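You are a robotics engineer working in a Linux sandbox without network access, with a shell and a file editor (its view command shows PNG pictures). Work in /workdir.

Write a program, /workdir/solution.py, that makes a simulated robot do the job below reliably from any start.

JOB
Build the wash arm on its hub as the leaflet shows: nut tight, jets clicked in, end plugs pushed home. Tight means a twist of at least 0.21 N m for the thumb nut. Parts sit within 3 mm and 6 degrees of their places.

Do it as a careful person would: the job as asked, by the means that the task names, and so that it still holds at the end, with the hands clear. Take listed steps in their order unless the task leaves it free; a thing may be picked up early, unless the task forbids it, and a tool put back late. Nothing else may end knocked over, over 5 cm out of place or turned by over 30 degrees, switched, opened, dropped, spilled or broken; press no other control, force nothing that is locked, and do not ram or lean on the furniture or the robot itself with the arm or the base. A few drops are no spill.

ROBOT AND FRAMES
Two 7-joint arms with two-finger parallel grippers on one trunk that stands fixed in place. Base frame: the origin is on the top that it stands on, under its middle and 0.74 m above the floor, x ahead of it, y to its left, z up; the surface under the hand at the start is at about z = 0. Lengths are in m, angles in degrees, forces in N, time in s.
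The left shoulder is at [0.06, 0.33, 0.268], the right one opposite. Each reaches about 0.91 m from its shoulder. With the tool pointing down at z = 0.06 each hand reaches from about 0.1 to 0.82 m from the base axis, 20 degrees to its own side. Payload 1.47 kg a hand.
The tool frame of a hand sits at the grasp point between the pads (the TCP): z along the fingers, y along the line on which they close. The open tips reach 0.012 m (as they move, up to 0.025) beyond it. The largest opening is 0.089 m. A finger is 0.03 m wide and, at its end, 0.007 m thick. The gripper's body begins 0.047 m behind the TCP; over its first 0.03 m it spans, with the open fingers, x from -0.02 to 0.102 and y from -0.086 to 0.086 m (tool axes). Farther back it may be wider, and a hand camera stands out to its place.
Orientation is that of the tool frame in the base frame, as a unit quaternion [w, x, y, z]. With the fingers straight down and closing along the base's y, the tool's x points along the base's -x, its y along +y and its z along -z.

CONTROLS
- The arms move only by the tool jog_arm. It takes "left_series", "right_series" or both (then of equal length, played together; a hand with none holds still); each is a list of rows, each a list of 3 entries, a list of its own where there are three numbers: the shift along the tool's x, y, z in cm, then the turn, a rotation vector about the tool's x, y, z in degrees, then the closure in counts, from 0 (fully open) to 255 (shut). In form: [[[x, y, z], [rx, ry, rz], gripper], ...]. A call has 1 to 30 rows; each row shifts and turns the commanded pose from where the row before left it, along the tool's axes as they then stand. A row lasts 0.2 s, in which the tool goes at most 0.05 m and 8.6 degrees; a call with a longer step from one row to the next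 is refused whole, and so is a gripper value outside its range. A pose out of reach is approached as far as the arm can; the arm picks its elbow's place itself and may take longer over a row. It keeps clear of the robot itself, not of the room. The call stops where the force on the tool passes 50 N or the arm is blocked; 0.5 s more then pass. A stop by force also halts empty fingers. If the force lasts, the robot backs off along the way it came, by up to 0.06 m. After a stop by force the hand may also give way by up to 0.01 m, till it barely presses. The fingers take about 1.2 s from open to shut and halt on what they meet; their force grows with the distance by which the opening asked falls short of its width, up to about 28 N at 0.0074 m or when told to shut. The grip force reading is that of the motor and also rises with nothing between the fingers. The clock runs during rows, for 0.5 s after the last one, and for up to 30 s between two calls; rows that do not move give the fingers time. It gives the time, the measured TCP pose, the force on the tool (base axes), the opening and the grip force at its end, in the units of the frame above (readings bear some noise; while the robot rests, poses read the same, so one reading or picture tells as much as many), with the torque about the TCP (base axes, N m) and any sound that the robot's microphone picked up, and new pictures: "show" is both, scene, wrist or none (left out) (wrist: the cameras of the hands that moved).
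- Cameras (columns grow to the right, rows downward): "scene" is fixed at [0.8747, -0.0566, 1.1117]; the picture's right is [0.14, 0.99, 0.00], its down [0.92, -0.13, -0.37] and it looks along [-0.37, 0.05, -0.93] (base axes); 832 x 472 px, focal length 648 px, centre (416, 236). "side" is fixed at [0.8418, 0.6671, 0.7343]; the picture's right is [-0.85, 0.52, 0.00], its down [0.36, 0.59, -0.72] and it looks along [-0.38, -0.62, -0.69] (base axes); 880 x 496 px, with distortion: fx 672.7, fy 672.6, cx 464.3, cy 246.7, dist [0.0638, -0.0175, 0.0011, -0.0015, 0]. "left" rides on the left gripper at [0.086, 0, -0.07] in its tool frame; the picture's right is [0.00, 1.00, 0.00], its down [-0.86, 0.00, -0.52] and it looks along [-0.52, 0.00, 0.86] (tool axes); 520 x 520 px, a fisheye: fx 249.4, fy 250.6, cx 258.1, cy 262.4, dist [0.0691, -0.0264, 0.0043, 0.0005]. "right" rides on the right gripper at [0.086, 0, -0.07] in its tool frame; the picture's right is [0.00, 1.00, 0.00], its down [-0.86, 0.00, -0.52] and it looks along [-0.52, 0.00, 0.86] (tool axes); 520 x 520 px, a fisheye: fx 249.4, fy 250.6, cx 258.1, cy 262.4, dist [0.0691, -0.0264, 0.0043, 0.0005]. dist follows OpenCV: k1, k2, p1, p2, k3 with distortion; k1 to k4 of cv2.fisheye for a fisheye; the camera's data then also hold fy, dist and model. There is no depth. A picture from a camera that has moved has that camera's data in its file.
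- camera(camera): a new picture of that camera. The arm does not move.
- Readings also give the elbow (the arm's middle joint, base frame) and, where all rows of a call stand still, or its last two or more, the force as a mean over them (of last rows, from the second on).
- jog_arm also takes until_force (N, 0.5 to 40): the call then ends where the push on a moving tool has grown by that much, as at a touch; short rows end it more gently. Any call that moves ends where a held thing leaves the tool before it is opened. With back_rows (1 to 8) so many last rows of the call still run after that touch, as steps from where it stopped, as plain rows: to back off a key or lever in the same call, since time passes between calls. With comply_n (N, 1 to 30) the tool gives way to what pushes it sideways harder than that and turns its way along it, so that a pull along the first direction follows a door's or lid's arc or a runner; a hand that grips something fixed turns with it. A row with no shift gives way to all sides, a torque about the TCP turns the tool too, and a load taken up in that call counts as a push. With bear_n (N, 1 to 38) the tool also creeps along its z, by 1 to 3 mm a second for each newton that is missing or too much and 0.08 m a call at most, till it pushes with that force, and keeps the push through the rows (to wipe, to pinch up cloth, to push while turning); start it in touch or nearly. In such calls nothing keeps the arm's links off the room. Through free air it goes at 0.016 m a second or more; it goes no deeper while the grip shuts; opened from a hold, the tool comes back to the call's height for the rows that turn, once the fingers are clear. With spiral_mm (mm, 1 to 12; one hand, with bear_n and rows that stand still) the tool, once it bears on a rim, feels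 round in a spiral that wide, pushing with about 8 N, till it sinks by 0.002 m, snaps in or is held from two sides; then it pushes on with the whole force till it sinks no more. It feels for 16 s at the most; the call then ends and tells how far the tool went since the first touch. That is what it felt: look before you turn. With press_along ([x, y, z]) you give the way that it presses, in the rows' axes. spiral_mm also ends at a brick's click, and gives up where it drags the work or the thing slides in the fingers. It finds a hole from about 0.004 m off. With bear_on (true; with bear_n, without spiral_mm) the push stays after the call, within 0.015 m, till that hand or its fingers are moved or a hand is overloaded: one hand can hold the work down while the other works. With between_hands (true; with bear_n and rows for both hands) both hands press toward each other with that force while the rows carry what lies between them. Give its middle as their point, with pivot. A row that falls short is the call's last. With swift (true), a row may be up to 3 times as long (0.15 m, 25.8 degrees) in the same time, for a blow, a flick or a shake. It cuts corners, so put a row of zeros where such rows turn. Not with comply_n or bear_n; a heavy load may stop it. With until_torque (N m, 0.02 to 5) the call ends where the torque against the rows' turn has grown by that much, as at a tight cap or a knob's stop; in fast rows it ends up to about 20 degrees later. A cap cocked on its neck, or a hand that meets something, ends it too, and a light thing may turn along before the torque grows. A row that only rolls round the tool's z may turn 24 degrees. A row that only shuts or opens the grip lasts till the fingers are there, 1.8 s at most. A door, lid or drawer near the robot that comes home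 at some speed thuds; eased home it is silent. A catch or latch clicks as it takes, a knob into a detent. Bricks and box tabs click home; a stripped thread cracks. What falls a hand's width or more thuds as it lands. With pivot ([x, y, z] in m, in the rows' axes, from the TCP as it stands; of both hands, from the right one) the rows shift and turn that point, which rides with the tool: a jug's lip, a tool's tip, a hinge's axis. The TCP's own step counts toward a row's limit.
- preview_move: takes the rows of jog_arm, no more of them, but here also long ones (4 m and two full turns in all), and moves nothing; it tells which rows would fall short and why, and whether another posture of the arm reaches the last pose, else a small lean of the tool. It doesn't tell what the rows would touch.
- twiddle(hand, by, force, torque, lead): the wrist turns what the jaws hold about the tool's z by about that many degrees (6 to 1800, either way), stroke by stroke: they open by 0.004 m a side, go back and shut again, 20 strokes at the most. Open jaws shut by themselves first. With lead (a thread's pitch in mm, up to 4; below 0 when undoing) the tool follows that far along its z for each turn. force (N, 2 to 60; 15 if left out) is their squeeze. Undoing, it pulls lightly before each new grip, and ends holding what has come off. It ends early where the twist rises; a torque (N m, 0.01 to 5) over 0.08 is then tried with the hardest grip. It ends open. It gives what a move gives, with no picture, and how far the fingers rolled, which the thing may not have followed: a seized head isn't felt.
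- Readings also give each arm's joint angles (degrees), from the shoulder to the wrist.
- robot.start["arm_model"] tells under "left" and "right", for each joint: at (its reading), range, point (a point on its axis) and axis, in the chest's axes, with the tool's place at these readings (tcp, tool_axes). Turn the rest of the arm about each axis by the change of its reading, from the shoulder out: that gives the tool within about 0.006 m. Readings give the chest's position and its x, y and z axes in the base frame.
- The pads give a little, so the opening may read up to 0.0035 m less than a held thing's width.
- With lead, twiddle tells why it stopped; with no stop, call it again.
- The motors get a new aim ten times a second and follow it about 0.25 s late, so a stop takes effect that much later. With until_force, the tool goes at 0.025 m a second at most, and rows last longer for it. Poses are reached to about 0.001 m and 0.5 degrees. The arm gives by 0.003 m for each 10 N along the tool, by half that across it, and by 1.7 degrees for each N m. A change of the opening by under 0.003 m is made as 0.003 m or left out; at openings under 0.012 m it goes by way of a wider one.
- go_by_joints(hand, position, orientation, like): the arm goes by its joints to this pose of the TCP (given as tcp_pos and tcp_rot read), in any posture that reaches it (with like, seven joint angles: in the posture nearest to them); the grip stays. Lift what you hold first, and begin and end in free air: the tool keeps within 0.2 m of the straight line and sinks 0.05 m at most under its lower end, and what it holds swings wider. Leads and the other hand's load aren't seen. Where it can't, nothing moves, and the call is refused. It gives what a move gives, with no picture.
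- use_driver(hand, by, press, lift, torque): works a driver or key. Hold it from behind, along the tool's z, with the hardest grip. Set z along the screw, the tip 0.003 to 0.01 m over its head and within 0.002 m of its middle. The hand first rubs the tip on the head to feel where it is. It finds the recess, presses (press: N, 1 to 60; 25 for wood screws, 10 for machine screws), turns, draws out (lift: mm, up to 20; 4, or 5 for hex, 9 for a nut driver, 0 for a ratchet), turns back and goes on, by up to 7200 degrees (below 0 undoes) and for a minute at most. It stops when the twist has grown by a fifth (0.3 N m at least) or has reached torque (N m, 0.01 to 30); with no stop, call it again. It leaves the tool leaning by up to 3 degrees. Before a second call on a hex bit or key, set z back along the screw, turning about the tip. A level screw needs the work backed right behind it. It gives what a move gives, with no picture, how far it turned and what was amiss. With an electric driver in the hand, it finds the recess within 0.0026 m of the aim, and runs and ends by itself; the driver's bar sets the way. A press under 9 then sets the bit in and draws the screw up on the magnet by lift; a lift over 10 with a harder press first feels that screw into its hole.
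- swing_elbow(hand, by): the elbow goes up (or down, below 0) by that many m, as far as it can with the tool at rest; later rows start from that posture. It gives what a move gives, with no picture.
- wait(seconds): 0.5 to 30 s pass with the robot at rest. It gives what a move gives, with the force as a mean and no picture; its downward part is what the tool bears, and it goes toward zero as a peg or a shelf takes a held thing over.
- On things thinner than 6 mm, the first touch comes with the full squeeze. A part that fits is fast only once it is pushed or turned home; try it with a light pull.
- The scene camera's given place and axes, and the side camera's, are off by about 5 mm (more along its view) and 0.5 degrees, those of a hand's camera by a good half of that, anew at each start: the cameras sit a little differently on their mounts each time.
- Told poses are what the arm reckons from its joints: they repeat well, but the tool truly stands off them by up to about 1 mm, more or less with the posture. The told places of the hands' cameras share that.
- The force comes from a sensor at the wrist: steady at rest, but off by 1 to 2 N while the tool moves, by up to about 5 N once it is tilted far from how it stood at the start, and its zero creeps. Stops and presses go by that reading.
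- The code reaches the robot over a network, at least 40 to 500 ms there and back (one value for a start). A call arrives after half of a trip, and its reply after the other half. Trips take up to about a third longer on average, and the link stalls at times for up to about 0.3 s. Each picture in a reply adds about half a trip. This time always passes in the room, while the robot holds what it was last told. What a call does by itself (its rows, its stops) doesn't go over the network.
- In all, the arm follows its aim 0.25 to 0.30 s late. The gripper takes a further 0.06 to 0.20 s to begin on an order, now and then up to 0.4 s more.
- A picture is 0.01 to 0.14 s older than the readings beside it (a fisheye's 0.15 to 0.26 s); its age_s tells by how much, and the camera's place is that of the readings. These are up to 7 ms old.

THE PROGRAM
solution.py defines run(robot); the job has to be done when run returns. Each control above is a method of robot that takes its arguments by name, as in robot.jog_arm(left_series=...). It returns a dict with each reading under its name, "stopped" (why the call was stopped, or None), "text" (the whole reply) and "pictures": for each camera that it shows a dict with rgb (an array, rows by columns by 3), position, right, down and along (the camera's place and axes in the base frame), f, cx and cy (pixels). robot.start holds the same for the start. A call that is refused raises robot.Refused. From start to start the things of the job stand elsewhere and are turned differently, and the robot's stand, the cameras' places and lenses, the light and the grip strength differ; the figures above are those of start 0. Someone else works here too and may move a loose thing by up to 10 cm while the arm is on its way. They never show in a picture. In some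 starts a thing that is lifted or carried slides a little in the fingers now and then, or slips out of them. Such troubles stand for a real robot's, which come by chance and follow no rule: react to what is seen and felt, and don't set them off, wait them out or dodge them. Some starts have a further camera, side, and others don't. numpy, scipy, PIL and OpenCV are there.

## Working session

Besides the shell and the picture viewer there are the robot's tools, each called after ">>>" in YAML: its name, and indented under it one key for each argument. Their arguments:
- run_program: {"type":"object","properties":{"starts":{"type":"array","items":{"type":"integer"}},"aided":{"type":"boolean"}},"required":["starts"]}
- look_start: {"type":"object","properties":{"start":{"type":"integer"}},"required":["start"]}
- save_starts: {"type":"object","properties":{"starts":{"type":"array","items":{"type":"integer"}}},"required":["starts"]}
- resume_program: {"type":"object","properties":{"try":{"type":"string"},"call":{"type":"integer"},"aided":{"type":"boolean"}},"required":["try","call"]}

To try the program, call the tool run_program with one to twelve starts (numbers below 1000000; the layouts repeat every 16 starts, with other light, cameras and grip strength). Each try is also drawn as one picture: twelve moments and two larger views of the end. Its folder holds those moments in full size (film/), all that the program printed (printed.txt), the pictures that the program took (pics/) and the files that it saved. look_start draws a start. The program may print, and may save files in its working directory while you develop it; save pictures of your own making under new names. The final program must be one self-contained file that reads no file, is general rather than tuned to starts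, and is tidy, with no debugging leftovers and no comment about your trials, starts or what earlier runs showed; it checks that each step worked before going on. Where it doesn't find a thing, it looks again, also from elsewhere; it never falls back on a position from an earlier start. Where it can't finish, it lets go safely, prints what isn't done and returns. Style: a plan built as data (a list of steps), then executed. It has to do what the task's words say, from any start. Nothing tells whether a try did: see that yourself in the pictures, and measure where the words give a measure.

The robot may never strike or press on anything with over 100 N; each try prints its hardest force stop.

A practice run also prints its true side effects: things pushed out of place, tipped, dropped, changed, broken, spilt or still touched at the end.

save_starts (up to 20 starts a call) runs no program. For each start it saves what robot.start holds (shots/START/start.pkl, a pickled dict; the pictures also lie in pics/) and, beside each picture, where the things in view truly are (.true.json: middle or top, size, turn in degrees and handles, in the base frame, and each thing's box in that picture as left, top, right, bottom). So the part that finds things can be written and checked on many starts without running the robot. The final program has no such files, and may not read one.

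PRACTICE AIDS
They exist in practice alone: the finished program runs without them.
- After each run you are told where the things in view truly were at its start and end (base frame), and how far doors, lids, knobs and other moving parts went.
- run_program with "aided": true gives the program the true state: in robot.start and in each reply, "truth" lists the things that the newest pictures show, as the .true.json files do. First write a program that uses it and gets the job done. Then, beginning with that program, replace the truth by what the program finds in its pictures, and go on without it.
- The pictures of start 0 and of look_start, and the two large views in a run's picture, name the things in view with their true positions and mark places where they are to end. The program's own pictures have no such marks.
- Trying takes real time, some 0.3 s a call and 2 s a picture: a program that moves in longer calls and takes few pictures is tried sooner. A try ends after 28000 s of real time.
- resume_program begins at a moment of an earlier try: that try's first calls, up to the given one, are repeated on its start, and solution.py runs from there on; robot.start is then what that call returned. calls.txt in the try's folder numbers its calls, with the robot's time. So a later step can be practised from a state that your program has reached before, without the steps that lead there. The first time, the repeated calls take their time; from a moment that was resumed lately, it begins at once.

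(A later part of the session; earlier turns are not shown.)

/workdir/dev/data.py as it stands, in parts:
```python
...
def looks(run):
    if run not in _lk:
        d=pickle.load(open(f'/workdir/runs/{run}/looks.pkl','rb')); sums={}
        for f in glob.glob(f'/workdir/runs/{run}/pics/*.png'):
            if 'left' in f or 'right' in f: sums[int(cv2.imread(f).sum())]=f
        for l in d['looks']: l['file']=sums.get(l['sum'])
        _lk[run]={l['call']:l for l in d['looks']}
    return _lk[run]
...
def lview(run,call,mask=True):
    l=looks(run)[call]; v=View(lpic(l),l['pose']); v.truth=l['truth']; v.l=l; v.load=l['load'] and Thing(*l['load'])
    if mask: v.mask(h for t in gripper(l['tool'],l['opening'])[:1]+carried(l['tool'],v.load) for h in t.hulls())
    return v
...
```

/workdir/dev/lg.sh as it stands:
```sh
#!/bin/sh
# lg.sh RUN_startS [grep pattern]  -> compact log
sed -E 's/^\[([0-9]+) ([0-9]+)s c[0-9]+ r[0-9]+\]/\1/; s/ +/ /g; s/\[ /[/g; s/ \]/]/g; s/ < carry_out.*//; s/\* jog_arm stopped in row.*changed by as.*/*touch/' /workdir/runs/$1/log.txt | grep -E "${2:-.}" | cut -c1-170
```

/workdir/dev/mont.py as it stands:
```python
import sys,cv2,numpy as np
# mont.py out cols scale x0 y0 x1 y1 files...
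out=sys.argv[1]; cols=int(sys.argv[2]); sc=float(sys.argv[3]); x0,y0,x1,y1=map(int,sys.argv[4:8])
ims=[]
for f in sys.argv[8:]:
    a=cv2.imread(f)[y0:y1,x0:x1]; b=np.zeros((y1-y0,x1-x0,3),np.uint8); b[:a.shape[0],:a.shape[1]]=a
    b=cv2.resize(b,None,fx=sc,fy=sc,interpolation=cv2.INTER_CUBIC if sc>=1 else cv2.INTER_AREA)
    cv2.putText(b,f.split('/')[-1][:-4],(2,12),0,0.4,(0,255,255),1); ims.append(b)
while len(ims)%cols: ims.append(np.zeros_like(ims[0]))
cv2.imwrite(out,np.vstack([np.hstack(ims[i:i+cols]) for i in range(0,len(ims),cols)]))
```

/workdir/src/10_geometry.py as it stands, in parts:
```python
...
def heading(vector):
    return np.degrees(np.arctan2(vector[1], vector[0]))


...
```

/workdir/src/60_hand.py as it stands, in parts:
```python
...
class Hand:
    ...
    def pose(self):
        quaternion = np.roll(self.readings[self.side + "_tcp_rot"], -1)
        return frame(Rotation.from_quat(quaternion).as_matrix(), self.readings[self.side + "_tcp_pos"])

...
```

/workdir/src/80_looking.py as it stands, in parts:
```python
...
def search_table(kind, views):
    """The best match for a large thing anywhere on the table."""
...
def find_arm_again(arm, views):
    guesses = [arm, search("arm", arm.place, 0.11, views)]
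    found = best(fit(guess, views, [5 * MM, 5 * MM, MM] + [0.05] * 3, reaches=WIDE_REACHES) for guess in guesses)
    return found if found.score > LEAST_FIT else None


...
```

>>> run_program:
  starts: [1215,1204,1206,1201,1209,1205,1211,1210]
  aided: true

```text
start 1215: the program ran to its end; ended at 1437 s after 632 calls; force stops 0; side effects: none; picture: runs/037_start1215/film.png
truly, at the start (base frame, m): wash arm hub middle [0.403, -0.489, 0.047], turned -143.0 degrees; bearing ring middle [0.562, -0.277, 0.013], turned 89.0 degrees; wash arm middle [0.481, -0.78, 0.025], turned -132.0 degrees; end plug middle [0.359, -0.291, 0.029], turned 85.0 degrees; end plug middle [0.344, -0.173, 0.029], turned 178.0 degrees; brass spacer middle [0.54, -0.23, 0.022], turned 89.0 degrees; blue jet middle [0.3, -0.225, 0.008], turned -19.0 degrees; blue jet middle [0.393, -0.118, 0.008], turned 0.0 degrees; red jet middle [0.515, -0.27, 0.021], turned 90.0 degrees; blue jet middle [0.465, -0.17, 0.021], turned 90.0 degrees; blue jet middle [0.515, -0.17, 0.021], turned 90.0 degrees; red jet middle [0.509, -0.322, 0.008], turned 26.0 degrees; thumb nut middle [0.328, -0.122, 0.013], turned -176.0 degrees; green drying board middle [0.43, -0.22, 0.013], turned 90.0 degrees; blue saucer middle [0.33, 0.05, 0.018], turned 90.0 degrees; glass holder middle [0.21, 0.047, 0.035], turned 90.0 degrees
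truly, at the end (base frame, m): wash arm hub middle [0.403, -0.489, 0.047], turned -143.0 degrees; bearing ring middle [0.403, -0.489, 0.035], turned 12.0 degrees; wash arm middle [0.403, -0.489, 0.055], turned -73.0 degrees; end plug middle [0.354, -0.332, 0.055], turned 107.0 degrees; end plug middle [0.451, -0.647, 0.055], turned -73.0 degrees; brass spacer middle [0.402, -0.489, 0.076], turned 51.0 degrees; blue jet middle [0.429, -0.574, 0.069], turned -127.0 degrees; blue jet middle [0.376, -0.404, 0.069], turned -5.0 degrees; red jet middle [0.441, -0.613, 0.069], turned 47.0 degrees; blue jet middle [0.417, -0.535, 0.069], turned 46.0 degrees; blue jet middle [0.389, -0.443, 0.069], turned 61.0 degrees; red jet middle [0.364, -0.365, 0.069], turned -25.0 degrees; thumb nut middle [0.403, -0.489, 0.088], turned -140.0 degrees
The wash arm is built.
calls 632 clock 1437 cpu 330 real 2214

start 1204: the program ran to its end; ended at 1322 s after 571 calls; force stops 0; side effects: none; picture: runs/037_start1204/film.png
truly, at the start (base frame, m): wash arm hub middle [0.535, 0.021, 0.047], turned 169.0 degrees; bearing ring middle [0.46, 0.275, 0.023], turned 90.0 degrees; wash arm middle [0.498, -0.268, 0.026], turned 149.0 degrees; end plug middle [0.4, 0.295, 0.029], turned -90.0 degrees; end plug middle [0.4, 0.365, 0.029], turned 90.0 degrees; brass spacer middle [0.46, 0.33, 0.022], turned 90.0 degrees; blue jet middle [0.565, 0.33, 0.021], turned 90.0 degrees; blue jet middle [0.515, 0.33, 0.021], turned 90.0 degrees; red jet middle [0.565, 0.28, 0.021], turned 90.0 degrees; blue jet middle [0.515, 0.38, 0.021], turned 90.0 degrees; blue jet middle [0.526, 0.424, 0.008], turned -179.0 degrees; red jet middle [0.535, 0.227, 0.008], turned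 50.0 degrees; thumb nut middle [0.46, 0.385, 0.027], turned 90.0 degrees; tall coffee glass middle [0.165, 0.62, 0.066], turned 90.0 degrees; wash arm leaflet middle [0.183, -0.044, 0.133], turned 90.0 degrees; glass holder middle [0.26, 0.597, 0.035], turned 90.0 degrees
truly, at the end (base frame, m): wash arm hub middle [0.534, 0.022, 0.047], turned 169.0 degrees; bearing ring middle [0.534, 0.022, 0.035], turned 87.0 degrees; wash arm middle [0.534, 0.022, 0.055], turned -146.0 degrees; end plug middle [0.397, -0.071, 0.055], turned -146.0 degrees; end plug middle [0.67, 0.115, 0.055], turned 34.0 degrees; brass spacer middle [0.534, 0.022, 0.076], turned 90.0 degrees; blue jet middle [0.494, -0.005, 0.069], turned 136.0 degrees; blue jet middle [0.608, 0.072, 0.069], turned 142.0 degrees; red jet middle [0.642, 0.095, 0.069], turned 111.0 degrees; blue jet middle [0.574, 0.049, 0.069], turned 126.0 degrees; blue jet middle [0.46, -0.028, 0.069], turned 129.0 degrees; red jet middle [0.426, -0.051, 0.069], turned 14.0 degrees; thumb nut middle [0.534, 0.022, 0.088], turned 74.0 degrees
Could not push both end plugs home: the push met no firm stop.
The wash arm is built.
calls 571 clock 1322 cpu 270 real 2108

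start 1206: the program ran to its end; ended at 1268 s after 485 calls; force stops 0; side effects: none; picture: runs/037_start1206/film.png
truly, at the start (base frame, m): wash arm hub middle [0.454, -0.007, 0.047], turned 95.0 degrees; bearing ring middle [0.444, 0.258, 0.023], turned 100.0 degrees; wash arm middle [0.457, -0.294, 0.026], turned -116.0 degrees; end plug middle [0.386, 0.238, 0.029], turned -59.0 degrees; end plug middle [0.355, 0.385, 0.029], turned -25.0 degrees; brass spacer middle [0.374, 0.311, 0.022], turned -143.0 degrees; blue jet middle [0.538, 0.331, 0.021], turned 100.0 degrees; blue jet middle [0.489, 0.322, 0.021], turned 100.0 degrees; red jet middle [0.547, 0.281, 0.021], turned 100.0 degrees; blue jet middle [0.48, 0.371, 0.021], turned 100.0 degrees; blue jet middle [0.53, 0.38, 0.021], turned 100.0 degrees; red jet middle [0.498, 0.273, 0.021], turned 100.0 degrees; thumb nut middle [0.529, 0.428, 0.012], turned -8.0 degrees; yellow drying board middle [0.481, -0.263, 0.008], turned 75.0 degrees; green drying board middle [0.455, 0.316, 0.013], turned 100.0 degrees; wash arm leaflet middle [0.165, 0.018, 0.133], turned 90.0 degrees
truly, at the end (base frame, m): wash arm hub middle [0.455, -0.007, 0.047], turned 95.0 degrees; bearing ring middle [0.455, -0.007, 0.035], turned 99.0 degrees; wash arm middle [0.455, -0.007, 0.055], turned -134.0 degrees; end plug middle [0.34, -0.126, 0.055], turned -134.0 degrees; end plug middle [0.569, 0.112, 0.055], turned 46.0 degrees; brass spacer middle [0.454, -0.006, 0.076], turned -127.0 degrees; blue jet middle [0.517, 0.057, 0.069], turned -17.0 degrees; blue jet middle [0.422, -0.041, 0.069], turned 141.0 degrees; red jet middle [0.545, 0.087, 0.069], turned 43.0 degrees; blue jet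 middle [0.393, -0.071, 0.069], turned 143.0 degrees; blue jet middle [0.488, 0.028, 0.069], turned 167.0 degrees; red jet middle [0.365, -0.1, 0.069], turned 143.0 degrees; thumb nut middle [0.455, -0.007, 0.088], turned -5.0 degrees
The wash arm is built.
calls 485 clock 1268 cpu 346 real 2102

start 1201: the program ran to its end; ended at 1969 s after 761 calls; force stops 0; side effects: none; picture: runs/037_start1201/film.png
truly, at the start (base frame, m): wash arm hub middle [0.515, -0.067, 0.047], turned 101.0 degrees; bearing ring middle [0.46, 0.175, 0.023], turned 90.0 degrees; wash arm middle [0.558, -0.404, 0.026], turned -87.0 degrees; end plug middle [0.4, 0.195, 0.029], turned -90.0 degrees; end plug middle [0.4, 0.265, 0.029], turned 90.0 degrees; brass spacer middle [0.488, 0.225, 0.022], turned 6.0 degrees; blue jet middle [0.565, 0.23, 0.021], turned 90.0 degrees; blue jet middle [0.611, 0.201, 0.008], turned 116.0 degrees; red jet middle [0.552, 0.132, 0.008], turned 59.0 degrees; blue jet middle [0.61, 0.296, 0.008], turned -128.0 degrees; blue jet middle [0.565, 0.28, 0.021], turned 90.0 degrees; red jet middle [0.515, 0.18, 0.021], turned 90.0 degrees; thumb nut middle [0.46, 0.285, 0.027], turned 90.0 degrees; wash arm leaflet middle [0.203, -0.02, 0.133], turned 95.0 degrees; green drying board middle [0.48, 0.23, 0.013], turned 90.0 degrees; blue saucer middle [0.38, 0.5, 0.018], turned 90.0 degrees
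truly, at the end (base frame, m): wash arm hub middle [0.515, -0.067, 0.047], turned 101.0 degrees; bearing ring middle [0.514, -0.067, 0.035], turned 69.0 degrees; wash arm middle [0.515, -0.067, 0.055], turned -47.0 degrees; end plug middle [0.628, -0.187, 0.055], turned -47.0 degrees; end plug middle [0.402, 0.054, 0.055], turned 133.0 degrees; brass spacer middle [0.515, -0.067, 0.076], turned -2.0 degrees; blue jet middle [0.548, -0.102, 0.069], turned 42.0 degrees; blue jet middle [0.576, -0.131, 0.069], turned -152.0 degrees; red jet middle [0.426, 0.028, 0.069], turned -142.0 degrees; blue jet middle [0.482, -0.032, 0.069], turned -19.0 degrees; blue jet middle [0.454, -0.002, 0.069], turned -64.0 degrees; red jet middle [0.604, -0.161, 0.069], turned -94.0 degrees; thumb nut middle [0.515, -0.067, 0.088], turned -31.0 degrees
Could not fit the bearing ring: the ring slipped out of the fingers.
Could not fit the inner jet on the second side: the blue jet slipped out of the fingers.
Could not fit the middle jet on the first side: the fingers met something on their way to the blue jet.
Could not fit the middle jet on the first side: the fingers met something on their way to the blue jet.
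Could not fit the outer jet on the second side: the red jet slipped out of the fingers.
The wash arm is built.
calls 761 clock 1968 cpu 412 real 2687

start 1209: the program ran to its end; ended at 2414 s after 808 calls; force stops 0; side effects: none; picture: runs/037_start1209/film.png
truly, at the start (base frame, m): wash arm hub middle [0.496, -0.073, 0.047], turned -5.0 degrees; bearing ring middle [0.46, 0.175, 0.023], turned 90.0 degrees; wash arm middle [0.438, -0.368, 0.026], turned -33.0 degrees; end plug middle [0.4, 0.195, 0.029], turned -90.0 degrees; end plug middle [0.4, 0.265, 0.029], turned 90.0 degrees; brass spacer middle [0.46, 0.23, 0.022], turned 90.0 degrees; blue jet middle [0.565, 0.23, 0.021], turned 90.0 degrees; blue jet middle [0.445, 0.328, 0.008], turned 0.0 degrees; red jet middle [0.565, 0.18, 0.021], turned 90.0 degrees; blue jet middle [0.515, 0.28, 0.021], turned 90.0 degrees; blue jet middle [0.36, 0.32, 0.008], turned 102.0 degrees; red jet middle [0.515, 0.18, 0.021], turned 90.0 degrees; thumb nut middle [0.491, 0.333, 0.015], turned -162.0 degrees; wash arm leaflet middle [0.175, -0.002, 0.133], turned 93.0 degrees; green drying board middle [0.48, 0.23, 0.013], turned 90.0 degrees; yellow drying board middle [0.453, -0.392, 0.008], turned 83.0 degrees
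truly, at the end (base frame, m): wash arm hub middle [0.496, -0.073, 0.047], turned -6.0 degrees; bearing ring middle [0.496, -0.073, 0.035], turned 91.0 degrees; wash arm middle [0.496, -0.073, 0.055], turned -37.0 degrees; end plug middle [0.365, 0.027, 0.055], turned 143.0 degrees; end plug middle [0.628, -0.173, 0.055], turned -37.0 degrees; brass spacer middle [0.496, -0.073, 0.076], turned 90.0 degrees; blue jet middle [0.534, -0.102, 0.069], turned 49.0 degrees; blue jet middle [0.567, -0.127, 0.069], turned 80.0 degrees; red jet middle [0.393, 0.006, 0.069], turned 45.0 degrees; blue jet middle [0.458, -0.044, 0.069], turned -50.0 degrees; blue jet middle [0.425, -0.019, 0.069], turned -97.0 degrees; red jet middle [0.6, -0.152, 0.069], turned 52.0 degrees; thumb nut middle [0.496, -0.073, 0.088], turned 20.0 degrees
Could not fit the outer jet on the first side: the red jet slipped out of the fingers.
Could not fit the second end plug: the plug sits askew in the fingers.
Could not let go: the plug slipped out of the fingers.
Could not fit the second end plug: the plug slipped out of the fingers.
The wash arm is built.
calls 808 clock 2414 cpu 881 real 3497

start 1205: the program ran to its end; ended at 1547 s after 572 calls; force stops 0; side effects: none; picture: runs/037_start1205/film.png
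truly, at the start (base frame, m): wash arm hub middle [0.451, -0.071, 0.047], turned 14.0 degrees; bearing ring middle [0.46, 0.175, 0.023], turned 90.0 degrees; wash arm middle [0.595, -0.41, 0.026], turned -137.0 degrees; end plug middle [0.407, 0.147, 0.029], turned 6.0 degrees; end plug middle [0.401, 0.284, 0.028], turned 69.0 degrees; brass spacer middle [0.46, 0.23, 0.022], turned 90.0 degrees; blue jet middle [0.565, 0.28, 0.021], turned 131.0 degrees; blue jet middle [0.54, 0.127, 0.008], turned 59.0 degrees; red jet middle [0.671, 0.143, 0.008], turned 5.0 degrees; blue jet middle [0.515, 0.28, 0.021], turned 90.0 degrees; blue jet middle [0.613, 0.281, 0.008], turned 144.0 degrees; red jet middle [0.606, 0.194, 0.008], turned 71.0 degrees; thumb nut middle [0.46, 0.285, 0.027], turned 90.0 degrees; green drying board middle [0.48, 0.23, 0.013], turned 90.0 degrees; blue saucer middle [0.38, 0.5, 0.018], turned 90.0 degrees; glass holder middle [0.26, 0.497, 0.035], turned 90.0 degrees
truly, at the end (base frame, m): wash arm hub middle [0.451, -0.071, 0.047], turned 14.0 degrees; bearing ring middle [0.451, -0.071, 0.035], turned 89.0 degrees; wash arm middle [0.451, -0.071, 0.055], turned -67.0 degrees; end plug middle [0.515, -0.223, 0.055], turned -67.0 degrees; end plug middle [0.388, 0.081, 0.055], turned 113.0 degrees; brass spacer middle [0.451, -0.071, 0.076], turned 58.0 degrees; blue jet middle [0.47, -0.115, 0.069], turned 95.0 degrees; blue jet middle [0.417, 0.011, 0.069], turned -7.0 degrees; red jet middle [0.401, 0.049, 0.069], turned -152.0 degrees; blue jet middle [0.433, -0.027, 0.069], turned 22.0 degrees; blue jet middle [0.486, -0.153, 0.069], turned -148.0 degrees; red jet middle [0.501, -0.191, 0.069], turned -114.0 degrees; thumb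 nut middle [0.451, -0.071, 0.088], turned 36.0 degrees
The wash arm is built.
calls 572 clock 1547 cpu 283 real 2235

start 1211: the program ran to its end; ended at 816 s after 161 calls; force stops 0; side effects: none; picture: runs/037_start1211/film.png
truly, at the start (base frame, m): wash arm hub middle [0.433, -0.567, 0.047], turned 88.0 degrees; bearing ring middle [0.4, -0.285, 0.023], turned 105.0 degrees; wash arm middle [0.455, -0.861, 0.026], turned 96.0 degrees; end plug middle [0.353, -0.345, 0.02], turned -52.0 degrees; end plug middle [0.302, -0.227, 0.029], turned -126.0 degrees; brass spacer middle [0.386, -0.232, 0.022], turned 105.0 degrees; blue jet middle [0.56, -0.247, 0.008], turned 98.0 degrees; blue jet middle [0.44, -0.218, 0.021], turned 105.0 degrees; red jet middle [0.56, -0.287, 0.008], turned 79.0 degrees; blue jet middle [0.427, -0.17, 0.021], turned 105.0 degrees; blue jet middle [0.452, -0.114, 0.008], turned 90.0 degrees; red jet middle [0.452, -0.267, 0.021], turned 105.0 degrees; thumb nut middle [0.373, -0.179, 0.027], turned 105.0 degrees; blue saucer middle [0.33, 0.05, 0.018], turned 90.0 degrees; wash arm leaflet middle [0.095, -0.614, 0.133], turned 94.0 degrees; glass holder middle [0.21, 0.047, 0.035], turned 90.0 degrees
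truly, at the end (base frame, m): wash arm hub middle [0.433, -0.567, 0.047], turned 88.0 degrees; bearing ring middle [0.433, -0.566, 0.035], turned 108.0 degrees; wash arm middle [0.384, -0.617, 0.029], turned -178.0 degrees; end plug middle [0.353, -0.345, 0.02], turned -52.0 degrees; end plug middle [0.302, -0.227, 0.029], turned -126.0 degrees; brass spacer middle [0.386, -0.232, 0.022], turned 105.0 degrees; blue jet middle [0.56, -0.247, 0.008], turned 98.0 degrees; blue jet middle [0.44, -0.218, 0.021], turned 105.0 degrees; red jet middle [0.56, -0.287, 0.008], turned 79.0 degrees; blue jet middle [0.427, -0.17, 0.021], turned 105.0 degrees; blue jet middle [0.452, -0.114, 0.008], turned 90.0 degrees; red jet middle [0.452, -0.267, 0.021], turned 105.0 degrees; thumb nut middle [0.373, -0.179, 0.027], turned 105.0 degrees
Could not fit the wash arm: stopped (right hand): the held thing left the tool; the commanded pose is now the measured one.
Could not let go: the arm slipped out of the fingers.
Could not fit the wash arm: the wash arm has to be found again.
Could not fit the wash arm: no camera shows the arm.
Could not fit the wash arm: no camera shows the arm.
Could not fit the wash arm: no camera shows the arm.
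Could not fit the wash arm: no camera shows the arm.
Could not fit the wash arm: no camera shows the arm.
Could not fit the wash arm: no camera shows the arm.
Not done: fit the wash arm; fit the brass spacer; fit the thumb nut; tighten the thumb nut; fit the inner jet on the first side; fit the inner jet on the second side; fit the middle jet on the first side; fit the middle jet on the second side; fit the outer jet on the first side; fit the outer jet on the second side; click in the inner jet on the first side; click in the inner jet on the second side; click in the middle jet on the first side; click in the middle jet on the second side; click in the outer jet on the first side; click in the outer jet on the second side; fit the first end plug; fit the second end plug; push both end plugs home; look the wash arm over
calls 161 clock 794 cpu 548 real 1479

start 1210: the program ran to its end; ended at 1636 s after 650 calls; force stops 0; side effects: none; picture: runs/037_start1210/film.png
truly, at the start (base frame, m): wash arm hub middle [0.483, -0.496, 0.047], turned 92.0 degrees; bearing ring middle [0.41, -0.223, 0.023], turned 167.0 degrees; wash arm middle [0.398, -0.766, 0.025], turned 43.0 degrees; end plug middle [0.344, -0.243, 0.029], turned -18.0 degrees; end plug middle [0.35, -0.185, 0.029], turned 90.0 degrees; brass spacer middle [0.473, -0.127, 0.014], turned 54.0 degrees; blue jet middle [0.558, -0.214, 0.008], turned 160.0 degrees; blue jet middle [0.408, -0.314, 0.008], turned 1.0 degrees; red jet middle [0.515, -0.27, 0.021], turned 90.0 degrees; blue jet middle [0.465, -0.17, 0.021], turned 90.0 degrees; blue jet middle [0.302, -0.122, 0.008], turned -146.0 degrees; red jet middle [0.465, -0.27, 0.021], turned 90.0 degrees; thumb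 nut middle [0.41, -0.165, 0.027], turned 90.0 degrees; green drying board middle [0.43, -0.22, 0.013], turned 90.0 degrees; blue saucer middle [0.33, 0.05, 0.018], turned 90.0 degrees; glass holder middle [0.21, 0.047, 0.035], turned 90.0 degrees
truly, at the end (base frame, m): wash arm hub middle [0.483, -0.496, 0.047], turned 92.0 degrees; bearing ring middle [0.483, -0.496, 0.035], turned 105.0 degrees; wash arm middle [0.483, -0.496, 0.055], turned 93.0 degrees; end plug middle [0.474, -0.331, 0.055], turned 93.0 degrees; end plug middle [0.492, -0.661, 0.055], turned -87.0 degrees; brass spacer middle [0.483, -0.496, 0.076], turned 98.0 degrees; blue jet middle [0.488, -0.585, 0.069], turned -35.0 degrees; blue jet middle [0.478, -0.407, 0.069], turned 10.0 degrees; red jet middle [0.476, -0.366, 0.069], turned -176.0 degrees; blue jet middle [0.481, -0.448, 0.069], turned -177.0 degrees; blue jet middle [0.486, -0.544, 0.069], turned 65.0 degrees; red jet middle [0.49, -0.626, 0.069], turned 105.0 degrees; thumb nut middle [0.483, -0.496, 0.088], turned 82.0 degrees
Could not fit the bearing ring: no hand can get there.
Could not fit the outer jet on the first side: the red jet slipped out of the fingers.
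The wash arm is built.
calls 650 clock 1636 cpu 422 real 2453
```

```bash
cd /workdir; dev/lg.sh 037_start1211 . | sed -n '/STEP fit the wash arm/,$p' | head -50; ls runs/037_start1211/pics | grep png | tail -40 | tr '\n' ' '
```

```text
51 STEP fit the wash arm
51 route right [439.1 -878.3 42.4] z[0. 0. -1.] cam-80 w42 o56 cost0.8 q[-56 30 -2 91 1 59 22]
54 part arm [454.4 -860.8 24.8] t5 h-83.6 s0.78 ERR[-0.6 0.2 -1.2] (t5 y96.0)
55 part arm [454.4 -860.7 24.8] t5 h-83.6 s0.60 ERR[-0.6 0.3 -1.2] (t5 y96.0)
57 feel 4 short 0.5 F[-0.4 -0.3 -0.1]
59 took w42.0 (plan 41.7) load [-0.1 0. 17.5] ax[-0.3 0.2 -100.]
59 route right [432.7 -566.9 74.5] z[-0. -0. -1.] cam0 w42 o56 cost0.4 q[-37 -4 -4 129 -1 56 -41]
60 * go_by_joints stopped (right hand): the held thing left the tool; the commanded pose heard: thud | stopped (right hand): the held thing left the tool; the commanded p
60 SETBACK stopped (right hand): the held thing left the tool; the commanded pose is now the measured one < call < go_by_joints < go < start_on < approach < seat_part < f
60 > let_go
60 > lay_down
60 route right [454.2 -862.2 42.2] z[0. 0.1 -1.] cam-84 w42 o56 cost-1.7 q[-49 45 0 66 4 72 33]
61 SETBACK the arm slipped out of the fingers < call < go_by_joints < go < start_on < lay_down < let_go
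61 > let_go
61 STEP fit the wash arm
61 > seek
61 SETBACK the wash arm has to be found again < seek < fetch < fit_part
61 > let_go
61 STEP fit the wash arm
72 mount [-2.1 0.8 4.4] 0.97
79 mount [0.2 -0.6 -1.3] 0.96
81 SETBACK no camera shows the arm < find_large_things < survey
81 > let_go
81 STEP fit the wash arm
88 mount [-2.1 0.8 4.4] 0.98
95 mount [0.2 -0.6 -1.3] 0.97
97 SETBACK no camera shows the arm < find_large_things < survey
97 > let_go
97 STEP fit the wash arm
104 mount [-2.1 0.8 4.4] 0.98
111 mount [0.2 -0.5 -1.3] 0.95
113 SETBACK no camera shows the arm < find_large_things < survey
113 > let_go
113 STEP fit the wash arm
120 mount [-2.1 0.8 4.4] 0.98
127 mount [0.2 -0.6 -1.3] 0.96
129 SETBACK no camera shows the arm < find_large_things < survey
129 > let_go
129 STEP fit the wash arm
136 mount [-2.1 0.8 4.4] 0.97
143 mount [0.2 -0.5 -1.3] 0.97
145 SETBACK no camera shows the arm < find_large_things < survey
145 > let_go
145 STEP fit the wash arm
152 mount [-2.1 0.8 4.4] 0.97
159 mount [0.2 -0.6 -1.3] 0.97
161 SETBACK no camera shows the arm < find_large_things < survey
161 > let_go
161 END rss 274
104_scene.png 107_right.png 109_right.png 111_right.png 115_left.png 117_left.png 119_left.png 121_side.png 123_scene.png 126_right.png 128_right.png 130_right.png 134_left.png 136_left.png 138_left.png 140_side.png 142_scene.png 144_right.png 147_right.png 149_right.png 153_left.png 155_left.png 157_left.png 159_side.png 161_scene.png 163_right.png 165_right.png 168_right.png 171_left.png 174_left.png 176_left.png 178_side.png 179_scene.png 181_right.png 183_right.png 185_right.png 189_left.png 191_left.png 193_left.png 195_side.png 
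```

View /workdir/runs/037_start1211/film.png

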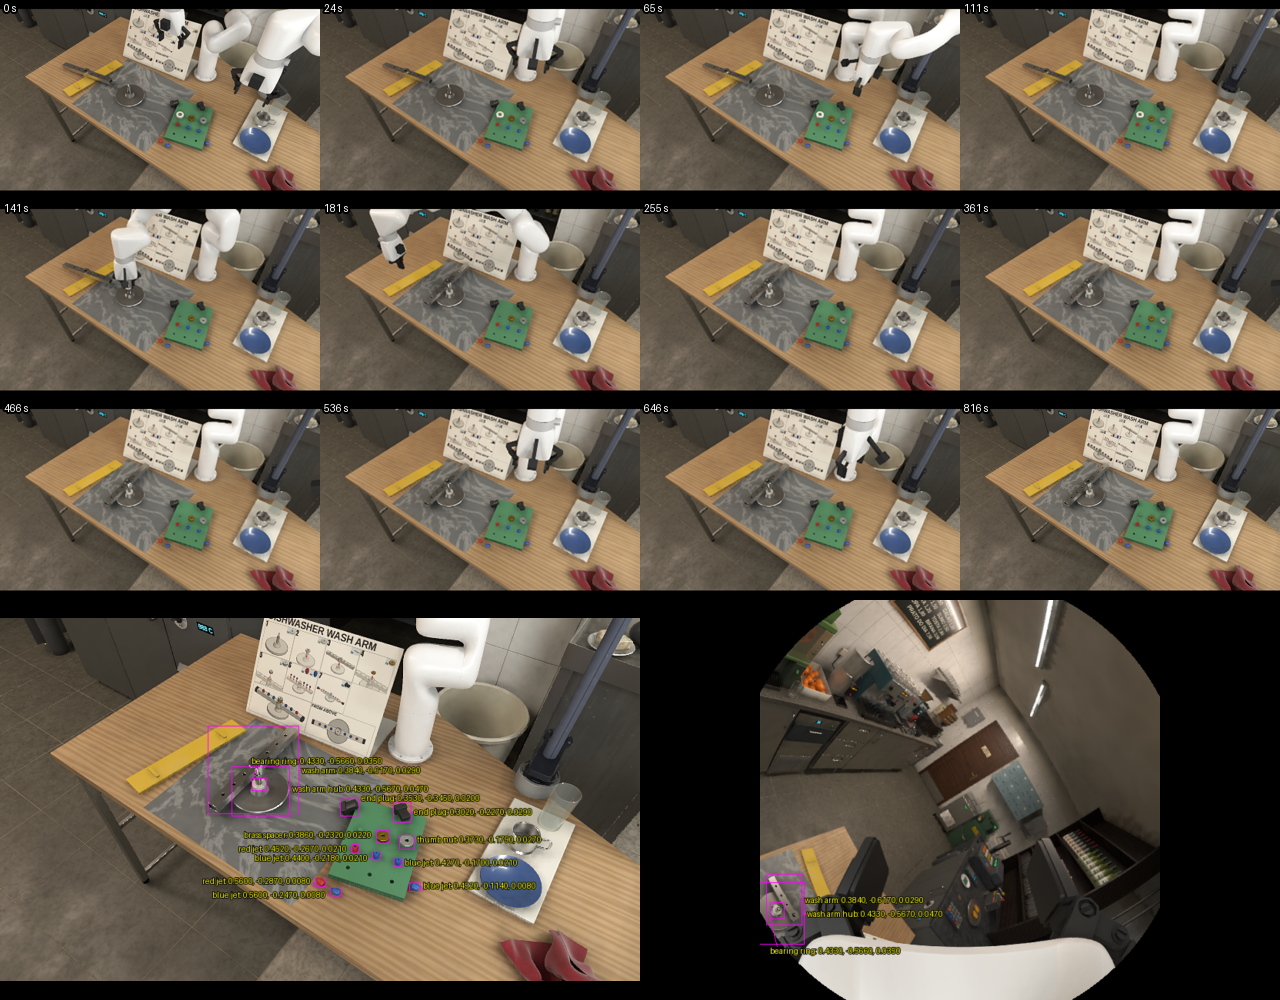

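```bash
cd /workdir; cat src/40_finding.py
```

```text
# ---------------------------------------------------------------- finding things

VIVID = ("spacer", "board", "rest") + JETS
FIXED = 1e-5
LEVEL_SLACK = [5 * MM, 5 * MM, FIXED, FIXED, FIXED, 0.05]
RESTING_SLACK = [3 * MM, 3 * MM, 0.2 * MM, FIXED, FIXED, 0.2]
FREE_SLACK = [3 * MM, 3 * MM, 0.6 * MM, 0.2, 0.2, 0.2]
SHIFT_SLACK = [3 * MM, 3 * MM, 0.2 * MM, FIXED, FIXED, FIXED]
WIDE_REACHES = (12, 8, 5, 3, 2, 1.5)
FAINT_COLLAR = 0.3  # What the faint edges of its collar take from the score of an upturned nut.


class Chart:
    """What a view shows round a point, laid out on the level plane through that point."""

    def __init__(self, view, kind, centre, half_size, cell):
        self.view, self.eye, self.cell = view, view.eye, cell
        count = int(half_size / cell)
        self.corner = centre - count * cell * (X + Y)
        rows, columns = np.indices((2 * count + 1,) * 2)[..., None] * cell
        pixels = view.project(self.corner + columns * X + rows * Y)
        self.usable = sample(view.usable, pixels)
        tones = sample(view.tones(kind), pixels)
        tones[..., :3] += 1.5 * (tones[..., :3] - tones[..., :3].mean(-1, keepdims=True))
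        down, right = np.gradient(tones, axis=(0, 1))
        moments = np.dstack([(right ** 2 - down ** 2).sum(-1), 2 * (right * down).sum(-1)])
        direction = cv2.GaussianBlur(moments / (length(moments)[..., None] + (0.022 if kind in SMALL_PARTS else 0.008) ** 2), (0, 0), 0.8)
        likeness = sample(view.likeness(kind), pixels) - 0.5
        self.layers = (np.dstack([direction, likeness]) * self.usable[..., None]).astype(np.float32)

    def cells(self, points):
        rays = points - self.eye
        on_plane = self.eye + rays * (self.corner[2] - self.eye[2]) / rays[..., 2:]
        return (on_plane - self.corner)[..., :2] / self.cell

    def template(self, thing):
        """Weights for the layers that favour the thing's edges and colour, and their first cell."""
        hulls = [self.cells(hull) for hull in thing.hulls()]
        first = np.floor(np.vstack(hulls).min(0)) - 5
        body = np.zeros(np.ceil(np.vstack(hulls).max(0) + 6 - first).astype(int)[::-1], np.float32)
        for hull in hulls:
            cv2.fillConvexPoly(body, cv2.convexHull(np.round(16 * (hull - first)).astype(np.int32)), 1, shift=4)
        halo = cv2.dilate(body, np.ones((7, 7))) - body
        body = cv2.blur(body, (3, 3)) ** 2 * body
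        points, tangents = thing.edges(self.eye)
        cells = self.cells(points)
        right, down = unit(self.cells(points + 0.1 * MM * tangents) - cells).T
        direction = np.zeros(body.shape + (2,))
        np.add.at(direction, tuple(np.round(cells - first).astype(int).T[::-1]),
                  np.c_[down ** 2 - right ** 2, -2 * right * down] / len(cells))
        colour = (body / body.sum() - halo / halo.sum()) * (1.2 if thing.kind in VIVID else 0.4)
        return np.dstack([direction / 2, colour]).astype(np.float32), first

    def match(self, thing, offsets):
        """How well the thing suits the picture when it is shifted by each of the offsets."""
        weights, first = self.template(thing)
        rows, columns = weights.shape[:2]
        padded = cv2.copyMakeBorder(self.layers, rows // 2, rows // 2, columns // 2, columns // 2, cv2.BORDER_CONSTANT)
        scores = cv2.matchTemplate(padded, weights, cv2.TM_CCORR)
        places = first + (columns // 2, rows // 2) + self.cells(thing.place + offsets) - self.cells(thing.place)
        return sample(scores, places[None])[0]


def grid(half_size, step):
    line = np.arange(-int(half_size / step), int(half_size / step) + 1) * step
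    return np.array([(x, y, 0) for x in line for y in line])


def ground(points, supports, inset=0.0):
    """The height of the table, or of what lies flat on it, under each point."""
    height = np.zeros(np.shape(points)[:-1])
    for support in supports:
        within = support.distance(points * (1, 1, 0) + (support.place[2] + 5 * MM) * Z) < -inset
        height = np.maximum(height, within * TOPS[support.kind])
    return height


def settled(thing, offsets, supports):
    """The level offsets, each with the rise or fall that brings the thing to rest there."""
    if thing.kind not in SMALL_PARTS:
        return offsets
    points = np.vstack([hull[::1 + len(hull) // 16] for hull in thing.hulls()]) + offsets[:, None]
    floor = ground(points, supports, inset=2.5 * MM)
    rise = (floor - points[..., 2]).max(1)
    if thing.shape is JET and tilt(thing.pose) < 1:
        rise -= JET_STEM * (floor.min(1) == TOPS["board"])
    return offsets + rise[:, None] * Z


def fit(thing, views, slack, blockers=(), reaches=(4, 3, 2, 1.5), focus=None):
    """The thing moved, within slack, until its edges lie on those in the views, above all near the focus."""
    start, images = thing.pose, [view.tones(thing.kind) for view in views]
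    for reach in reaches:
        slopes, offsets, weights, shares = [], [], [], []
        for view, image in zip(views, images):
            points, tangents = thing.edges(view.eye)
            shown = view.sees(points)
            for blocker in blockers:
                shown &= ~blocker.hides(points + 2 * MM * unit(view.eye - points), view.eye)
            if shown.sum() < 5:
                continue
            points, tangents = points[shown], tangents[shown]
            pixels, normals, share = view.normals(points, tangents)
            if focus is not None:
                share = share / (1 + (length(points - focus) / 0.04) ** 2)
            offset, clearness = seek_edges(image, pixels, normals, reach)
            pull = np.stack([((view.project(points + 1e-5 * axis) - pixels) * normals).sum(-1) / 1e-5 for axis in (X, Y, Z)], -1)
            slopes.append(np.c_[pull, np.cross(points - thing.place, pull)])
            offsets.append(offset)
            weights.append(clearness * share)
            shares.append(share)
        if not slopes:
            return Thing(thing.kind, start, 0.0, thing.shape)
        slopes, offsets, weights, shares = map(np.concatenate, (slopes, offsets, weights, shares))
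        twist = solve_twist(slopes, offsets, weights, twist_between(start, thing.pose), slack, reach / 1.5)
        thing = thing.at(nudged(thing.pose, twist))
    thing.score = weights @ np.exp(-(offsets - slopes @ twist) ** 2) / shares.sum()
    return thing


def attitudes(kind):
    """The ways in which a thing of this kind may be turned where it lies."""
    def round_about(first, step, period=360):
        return [turn(Z, yaw) @ first for yaw in np.arange(0, period, step)]

    if kind == "plug":
        return ([pose for angle in (60, 90, 120) for pose in round_about(turn(Y, angle), 15)]
                + round_about(turn(X, 90), 15) + round_about(turn(Y, 180), 15, 180))
    if kind in SMALL_PARTS:
        tilts = {"ring": (15, 35, 60, 85), "spacer": (15, 35, 60, 85), "nut": (18, 42, 65, 90, 120, 150)}.get(kind, (65, 90))
        upright = [np.eye(4)] if kind in ("ring", "spacer") else [np.eye(4), turn(Y, 180)]
        return upright + [pose for angle in tilts for pose in round_about(turn(Y, angle), 20 if 40 < angle < 140 else 36)]
    if kind == "leaflet":
        return round_about(turn(Z, -45) @ turn(Y, 60), 3, 90)
    return [np.eye(4)] if kind == "hub" else round_about(turn(Z, -90), 3, 180)


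def charts_of(thing, spread, views):
    """Charts for those of the views that show the square round a thing from above."""
    kind, near, radius = thing.kind, thing.place, thing.shape.radius
    views = [view for view in views if view.sees(near + grid(spread, spread)).any() and unit(view.eye - near)[2] > 0.4]
    pixel = min((length(view.eye - near) / view.focal[0] for view in views), default=0)
    cell = max(0.7 * MM if kind in SMALL_PARTS else radius / 60, 0.9 * pixel)
    return [Chart(view, kind, near, spread + 1.3 * radius + 0.01, cell) for view in views]


def rated(guess, charts, slack, blockers=()):
    """The guess fitted to the charts' views, with a score for its edges and its colour."""
    found = fit(guess, [chart.view for chart in charts], slack, blockers)
    found.score += sum(chart.match(found, np.zeros((1, 3)))[0] / len(charts) for chart in charts)
    return found


def search(kind, near, spread, views, supports=(), shape=None):
    """The best match for a thing of this kind within a square round a point."""
    sought = Thing(kind, flat(near), shape=shape)
    charts = charts_of(sought, spread, views)
    if not charts:
        return sought
    offsets = grid(spread, 1.5 * charts[0].cell)
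    guesses = []
    for attitude in attitudes(kind):
        guess = sought.at(frame(attitude, near))
        shifts = settled(guess, offsets, supports)
        scores = np.mean([chart.match(guess, shifts) for chart in charts], axis=0)
        guesses.append(Thing(kind, moved(guess.pose, shifts[scores.argmax()]), scores.max(), shape))
    guesses.sort(key=lambda guess: -guess.score)
    if kind not in SMALL_PARTS:
        return rated(guesses[0], charts, LEVEL_SLACK)
    fits = [rated(guess, charts, FREE_SLACK, supports) for guess in guesses[:5]]
    fits += [rated(guess, charts, RESTING_SLACK, supports) for guess in list(filter(lies_square, guesses))[:3]]
    for found in fits:
        afloat = abs(settled(found, np.zeros((1, 3)), supports)[0, 2])
        found.score -= 0.15 * ramp(afloat, 1.5 * MM, 5 * MM) + 0.1 * (not lies_square(found) or tilt(found.pose) > 170)
        found.score += FAINT_COLLAR * (kind == "nut" and tilt(found.pose) > 170)
    return best(fits)


def lies_square(thing):
    return abs(wrap(tilt(thing.pose), 90)) < 0.1


def best(things):
    return max(things, key=lambda thing: thing.score)


def spots(kind, centre, half_size, views, count, taken):
    """The likeliest places for a small part in a square of the table, where no other thing is."""
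    offsets = grid(half_size, 4 * MM)
    side = round(len(offsets) ** 0.5)
    heat, seen = 0, 0.7
    for view in views:
        chart = Chart(view, kind, centre, half_size + 0.03, 2 * MM)
        below = Thing(kind, flat(level(view.eye) + centre * Z))
        scores = chart.match(below, offsets + centre - below.place).reshape(side, side)
        weight = view.sees(centre + offsets) * unit(view.eye - centre - offsets)[:, 2] ** 2
        heat, seen = heat + weight * cv2.dilate(scores, np.ones((3, 3))).ravel(), seen + weight
    heat = heat / seen
    for thing in taken:
        heat[thing.distance(centre + offsets + 6 * MM * Z) < 8 * MM] = -np.inf
    places = []
    for _ in range(count):
        places.append(centre + offsets[heat.argmax()])
        heat[length(centre + offsets - places[-1]) < 1.2 * SHAPES[kind].radius] = -np.inf
    return places


def find_parts(counts, centre, half_size, views, known, margin=0.0):
    """The small parts in a square of the table, beside what is known: as many as counted, if they show."""
    supports = [thing for thing in known if thing.kind in TOPS]
    parts = []
    for kind in filter(counts.get, SMALL_PARTS):
        taken = [thing for thing in known + parts if thing.kind not in ("board", "rest")]
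        candidates = []
        for spot in spots(kind, level(centre) + 16 * MM * Z, half_size, views, counts[kind] + (2 if kind in VIVID else 8), taken):
            steepest = sorted((view for view in views if view.sees(spot)), key=lambda view: -unit(view.eye - spot)[2])
            candidates.append(search(kind, spot, 0.012, steepest[:3], supports))
            if len(distinct([found for found in candidates if is_sure(found, 0.25)], taken)) == counts[kind]:
                break
        parts += distinct([found for found in candidates if is_sure(found, margin)], taken)[:counts[kind]]
    return parts


def distinct(candidates, taken):
    """The candidates, the best first, without those that overlap a better one or a thing already taken."""
    kept = []
    for found in sorted(candidates, key=lambda found: -found.score):
        if clearance([found], taken + kept) > -3 * MM and all(length(found.place - other.place) > 8 * MM for other in taken + kept):
            kept.append(found)
    return kept


LEAST_SCORE = {"ring": 1.1, "spacer": 1.25, "nut": 0.85, "plug": 0.8, "red jet": 1.35, "blue jet": 1.35,
               "hub": 0.6, "rotor": 0.6, "arm": 0.8, "board": 1.3, "rest": 1.3, "tray": 1.0, "leaflet": 0.55}


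def is_sure(thing, margin=0.0):
    return thing.score > LEAST_SCORE[thing.kind] + margin
```

```bash
cd /workdir; export OMP_NUM_THREADS=1 OPENBLAS_NUM_THREADS=1; P=runs/037_start1211/pics; python3 dev/mont.py tmp/m.png 3 0.8 0 0 520 520 $P/107_right.png $P/109_right.png $P/111_right.png; cat > tmp/v4.py <<'E'
exec(open('/workdir/dev/data.py').read())
L=looks('037_start1211'); c=[k for k in L if 61<k<80]; print(c,[L[k]['side'] for k in c])
print([t for t in L[c[0]]['truth'] if t['name']=='wash arm'])
V=[lview('037_start1211',k) for k in c[:3]]
f=search_table('arm',V); print(f.place,heading(f.pose[:3,0]),f.score)
f=find_arm_again(f,V); print(f and (f.place,f.pose[:3,:3],f.score))
E
python3 tmp/v4.py; sed -n 1,111p src/20_shapes.py; grep -h "left the tool\|slipped" runs/037*/log.txt | cut -c1-250
```

```text
[68, 70, 72, 75, 77, 79] ['right', 'right', 'right', 'left', 'left', 'left']
[{'name': 'wash arm', 'centre': [0.384, -0.617, 0.029], 'size': [0.34, 0.042, 0.032], 'yaw': -178.0, 'tilt': 0, 'foot_top_z': [0.013, 0.045]}]
[ 0.27 -0.02  0.02] -1.2587845657945065 0.5533632608827239
None
# ---------------------------------------------------------------- shapes

class Shape:
    """A solid made of cones about its z axis and of boxes.

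    cones: (lower z, lower radius, upper z, upper radius); boxes: (centre, half sizes);
    bore: radius of a hole along z; marks: (x, z, radius) of further circles that show on top;
    rounding: how far within the solid its rounded rims appear.
    """

    def __init__(self, cones=(), boxes=(), bore=0.0, marks=(), rounding=0.0, spacing=2.0):
        self.cones = np.reshape(cones, (-1, 4)) * MM
        self.boxes = np.reshape(boxes, (-1, 2, 3)) * MM
        self.bore, self.spacing = bore * MM, spacing * MM
        rims = {(0.0, z, r) for cone in self.cones for z, r in cone.reshape(2, 2)}
        if bore:
            rims |= {(0.0, z, self.bore) for z in (self.cones[:, 0].min(), self.cones[:, 2].max())}
        rims = [(x, z - np.sign(z) * rounding * MM, r - 0.3 * rounding * MM) for x, z, r in sorted(rims)]
        curves = [self.circle(*rim) for rim in rims + list(np.reshape(marks, (-1, 3)) * MM)]
        self.hulls = [np.vstack([self.circle(0, z, r)[0] for z, r in cone.reshape(2, 2)]) for cone in self.cones]
        signs = np.array(list(product((-1, 1), repeat=3)))
        for centre, half in self.boxes:
            self.hulls.append(centre + signs * half)
            curves += [self.line(centre + sign * half, centre + (sign + 2 * axis) * half)
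                       for sign in signs for axis in (X, Y, Z) if sign @ axis < 0]
        self.points, self.tangents = (np.vstack(parts) for parts in zip(*curves))
        self.radius = length(self.points).max()

    def circle(self, x, z, radius):
        count = max(12, int(2 * np.pi * radius / self.spacing))
        angle = 2 * np.pi * np.arange(count) / count
        outward = np.c_[np.cos(angle), np.sin(angle), 0 * angle]
        return (x, 0, z) + radius * outward, np.cross(Z, outward)

    def line(self, start, end):
        count = max(2, int(length(end - start) / self.spacing))
        share = (np.arange(count)[:, None] + 0.5) / count
        return start + share * (end - start), np.tile(unit(end - start), (count, 1))

    def distance(self, points):
        """Signed distance of points, given in the shape's own frame."""
        radial, height = np.hypot(points[..., 0], points[..., 1]), points[..., 2]
        nearest = np.full(radial.shape, np.inf)
        for low, low_radius, high, high_radius in self.cones:
            excess = np.stack([radial - np.interp(height, (low, high), (low_radius, high_radius)),
                               np.maximum(low - height, height - high)], -1)
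            nearest = np.minimum(nearest, box_distance(excess))
        for centre, half in self.boxes:
            nearest = np.minimum(nearest, box_distance(np.abs(points - centre) - half))
        return np.maximum(nearest, self.bore - radial) if self.bore else nearest

    def contains(self, points, depth):
        """Which points lie at least so deep within the shape."""
        x, y, z = np.moveaxis(points, -1, 0)
        radial, within = np.sqrt(x * x + y * y), np.zeros(z.shape, bool)
        for low, low_radius, high, high_radius in self.cones:
            radius = low_radius + (z - low) * ((high_radius - low_radius) / (high - low))
            within |= (radial < radius - depth) & (z > low + depth) & (z < high - depth)
        for centre, half in self.boxes:
            within |= np.logical_and.reduce([np.abs(value - middle) < size - depth for value, middle, size in zip((x, y, z), centre, half)])
        return within & (radial > self.bore + depth) if self.bore else within

    def hides(self, points, eye):
        """Which points the shape hides from the eye, all in its own frame."""
        rays = unit(eye - points)
        near = length(np.cross(points, rays)) < self.radius
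        if near.any():
            steps = 0.5 * MM + min(4 * self.radius, 0.15) * np.linspace(0, 1, 28)[:, None, None] ** 2
            near[near] = self.contains(points[near] + steps * rays[near], 0.12 * MM).any(0)
        return near

    def edges(self, eye):
        """Points and tangents of the edges and outlines that show from the eye."""
        curves = [(self.points, self.tangents)]
        for low, low_radius, high, high_radius in self.cones:
            slope = (high_radius - low_radius) / (high - low)
            cosine = (low_radius + slope * (eye[2] - low)) / (np.hypot(eye[0], eye[1]) + 1e-9)
            for side in (-1, 1) if abs(cosine) < 1 else ():
                angle = np.arctan2(eye[1], eye[0]) + side * np.arccos(cosine)
                outward = np.array([np.cos(angle), np.sin(angle), 0])
                curves.append(self.line(low * Z + low_radius * outward, high * Z + high_radius * outward))
        points, tangents = (np.vstack(parts) for parts in zip(*curves))
        shown = ~self.hides(points, eye)
        return points[shown], tangents[shown]


class Group:
    """Several things that look like one shape; their poses are given in its frame."""

    def __init__(self, things):
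        self.things = things
        self.hulls = [hull for thing in things for hull in thing.hulls()]
        self.radius = length(np.vstack(self.hulls)).max()

    def edges(self, eye):
        points, tangents = (np.vstack(parts) for parts in zip(*(thing.edges(eye) for thing in self.things)))
        shown = ~np.any([thing.hides(points, eye) for thing in self.things], axis=0)
        return points[shown], tangents[shown]


JET = Shape(cones=[(-11, 3.6, -3, 4), (-3, 8, 6.4, 8), (6.4, 8, 11, 5.7)], marks=[(0, 11, 1.4)], spacing=1.4)
SHAPES = {
    "hub": Shape(cones=[(0, 74.8, 10.2, 74.7), (12, 24, 30, 17.7), (30, 8, 70.5, 8), (70.5, 8, 72, 6.8),
                        (72, 4, 93, 3.9)], spacing=3),
    "arm": Shape(cones=[(-16, 21, 16, 21)], boxes=[((0, 0, 0), (170, 15, 11))], bore=8.4, spacing=5,
                 marks=[(side * x, 11, 4) for x in (48, 89, 130) for side in (-1, 1)]),
    "ring": Shape(cones=[(-4.5, 18, 4.5, 18)], bore=8.5, rounding=0.6),
    "spacer": Shape(cones=[(-4, 15, 4, 15)], bore=4.35, rounding=1.0),
    "nut": Shape(cones=[(-8.5, 9, -2.5, 9), (-2.5, 16, 8.5, 16)], bore=3.8, rounding=0.3),
    "red jet": JET,
    "blue jet": JET,
[36 133s c61 r315]     * go_by_joints stopped (left hand): the held thing left the tool; the commanded pose  heard: thud | stopped (left hand): the held thing left the tool; the commanded pose is now the measured one
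[36 133s c61 r315] SETBACK the ring slipped out of the fingers < call < go_by_joints < go < start_on < approach < seat_part < fit_part < carry_out
[254 863s c226 r1334]     * go_by_joints stopped (left hand): the held thing left the tool; the commanded pose  heard: thud | stopped (left hand): the held thing left the tool; the commanded pose is now the measured one
[254 863s c226 r1334] SETBACK the blue jet slipped out of the fingers < call < go_by_joints < go < start_on < approach < seat_part < fit_part < carry_out
[502 1441s c340 r1953]     * jog_arm stopped in row 8 (left hand): the held thing left the tool; the comman 
[502 1441s c340 r1953] SETBACK the red jet slipped out of the fingers < call < jog < move < feel < lay_down < regrip
[302 889s c228 r1456]     * go_by_joints stopped (left hand): the held thing left the tool; the commanded pose  heard: thud | stopped (left hand): the held thing left the tool; the commanded pose is now the measured one
[302 889s c228 r1456] SETBACK the red jet slipped out of the fingers < call < go_by_joints < go < start_on < approach < seat_part < fit_part < carry_out
[538 1350s c324 r2060]     * go_by_joints stopped (left hand): the held thing left the tool; the commanded pose  
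[538 1350s c324 r2060] SETBACK the plug slipped out of the fingers < call < go_by_joints < go < start_on < lay_down < let_go
[713 2152s c794 r3080]     * jog_arm stopped in row 7 (left hand): the held thing left the tool; the comman heard: thud | stopped in row 7 (left hand): the held thing left the tool; the commanded pose is now the measured one
[713 2152s c794 r3080] SETBACK the plug slipped out of the fingers < call < jog < leave < take < regrip < fetch < fit_part
[327 908s c205 r1376]     * jog_arm stopped in row 6 (right hand): the held thing left the tool; the comma heard: thud | stopped in row 6 (right hand): the held thing left the tool; the commanded pose is now the measured one
[327 908s c205 r1376] SETBACK the red jet slipped out of the fingers < call < jog < leave < take < fetch < fit_part < carry_out
[60 178s c88 r426]     * go_by_joints stopped (right hand): the held thing left the tool; the commanded pose heard: thud | stopped (right hand): the held thing left the tool; the commanded pose is now the measured one
[60 178s c88 r426] SETBACK stopped (right hand): the held thing left the tool; the commanded pose is now the measured one < call < go_by_joints < go < start_on < approach < seat_part < fit_part < carry_out
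[61 181s c88 r430] SETBACK the arm slipped out of the fingers < call < go_by_joints < go < start_on < lay_down < let_go
```

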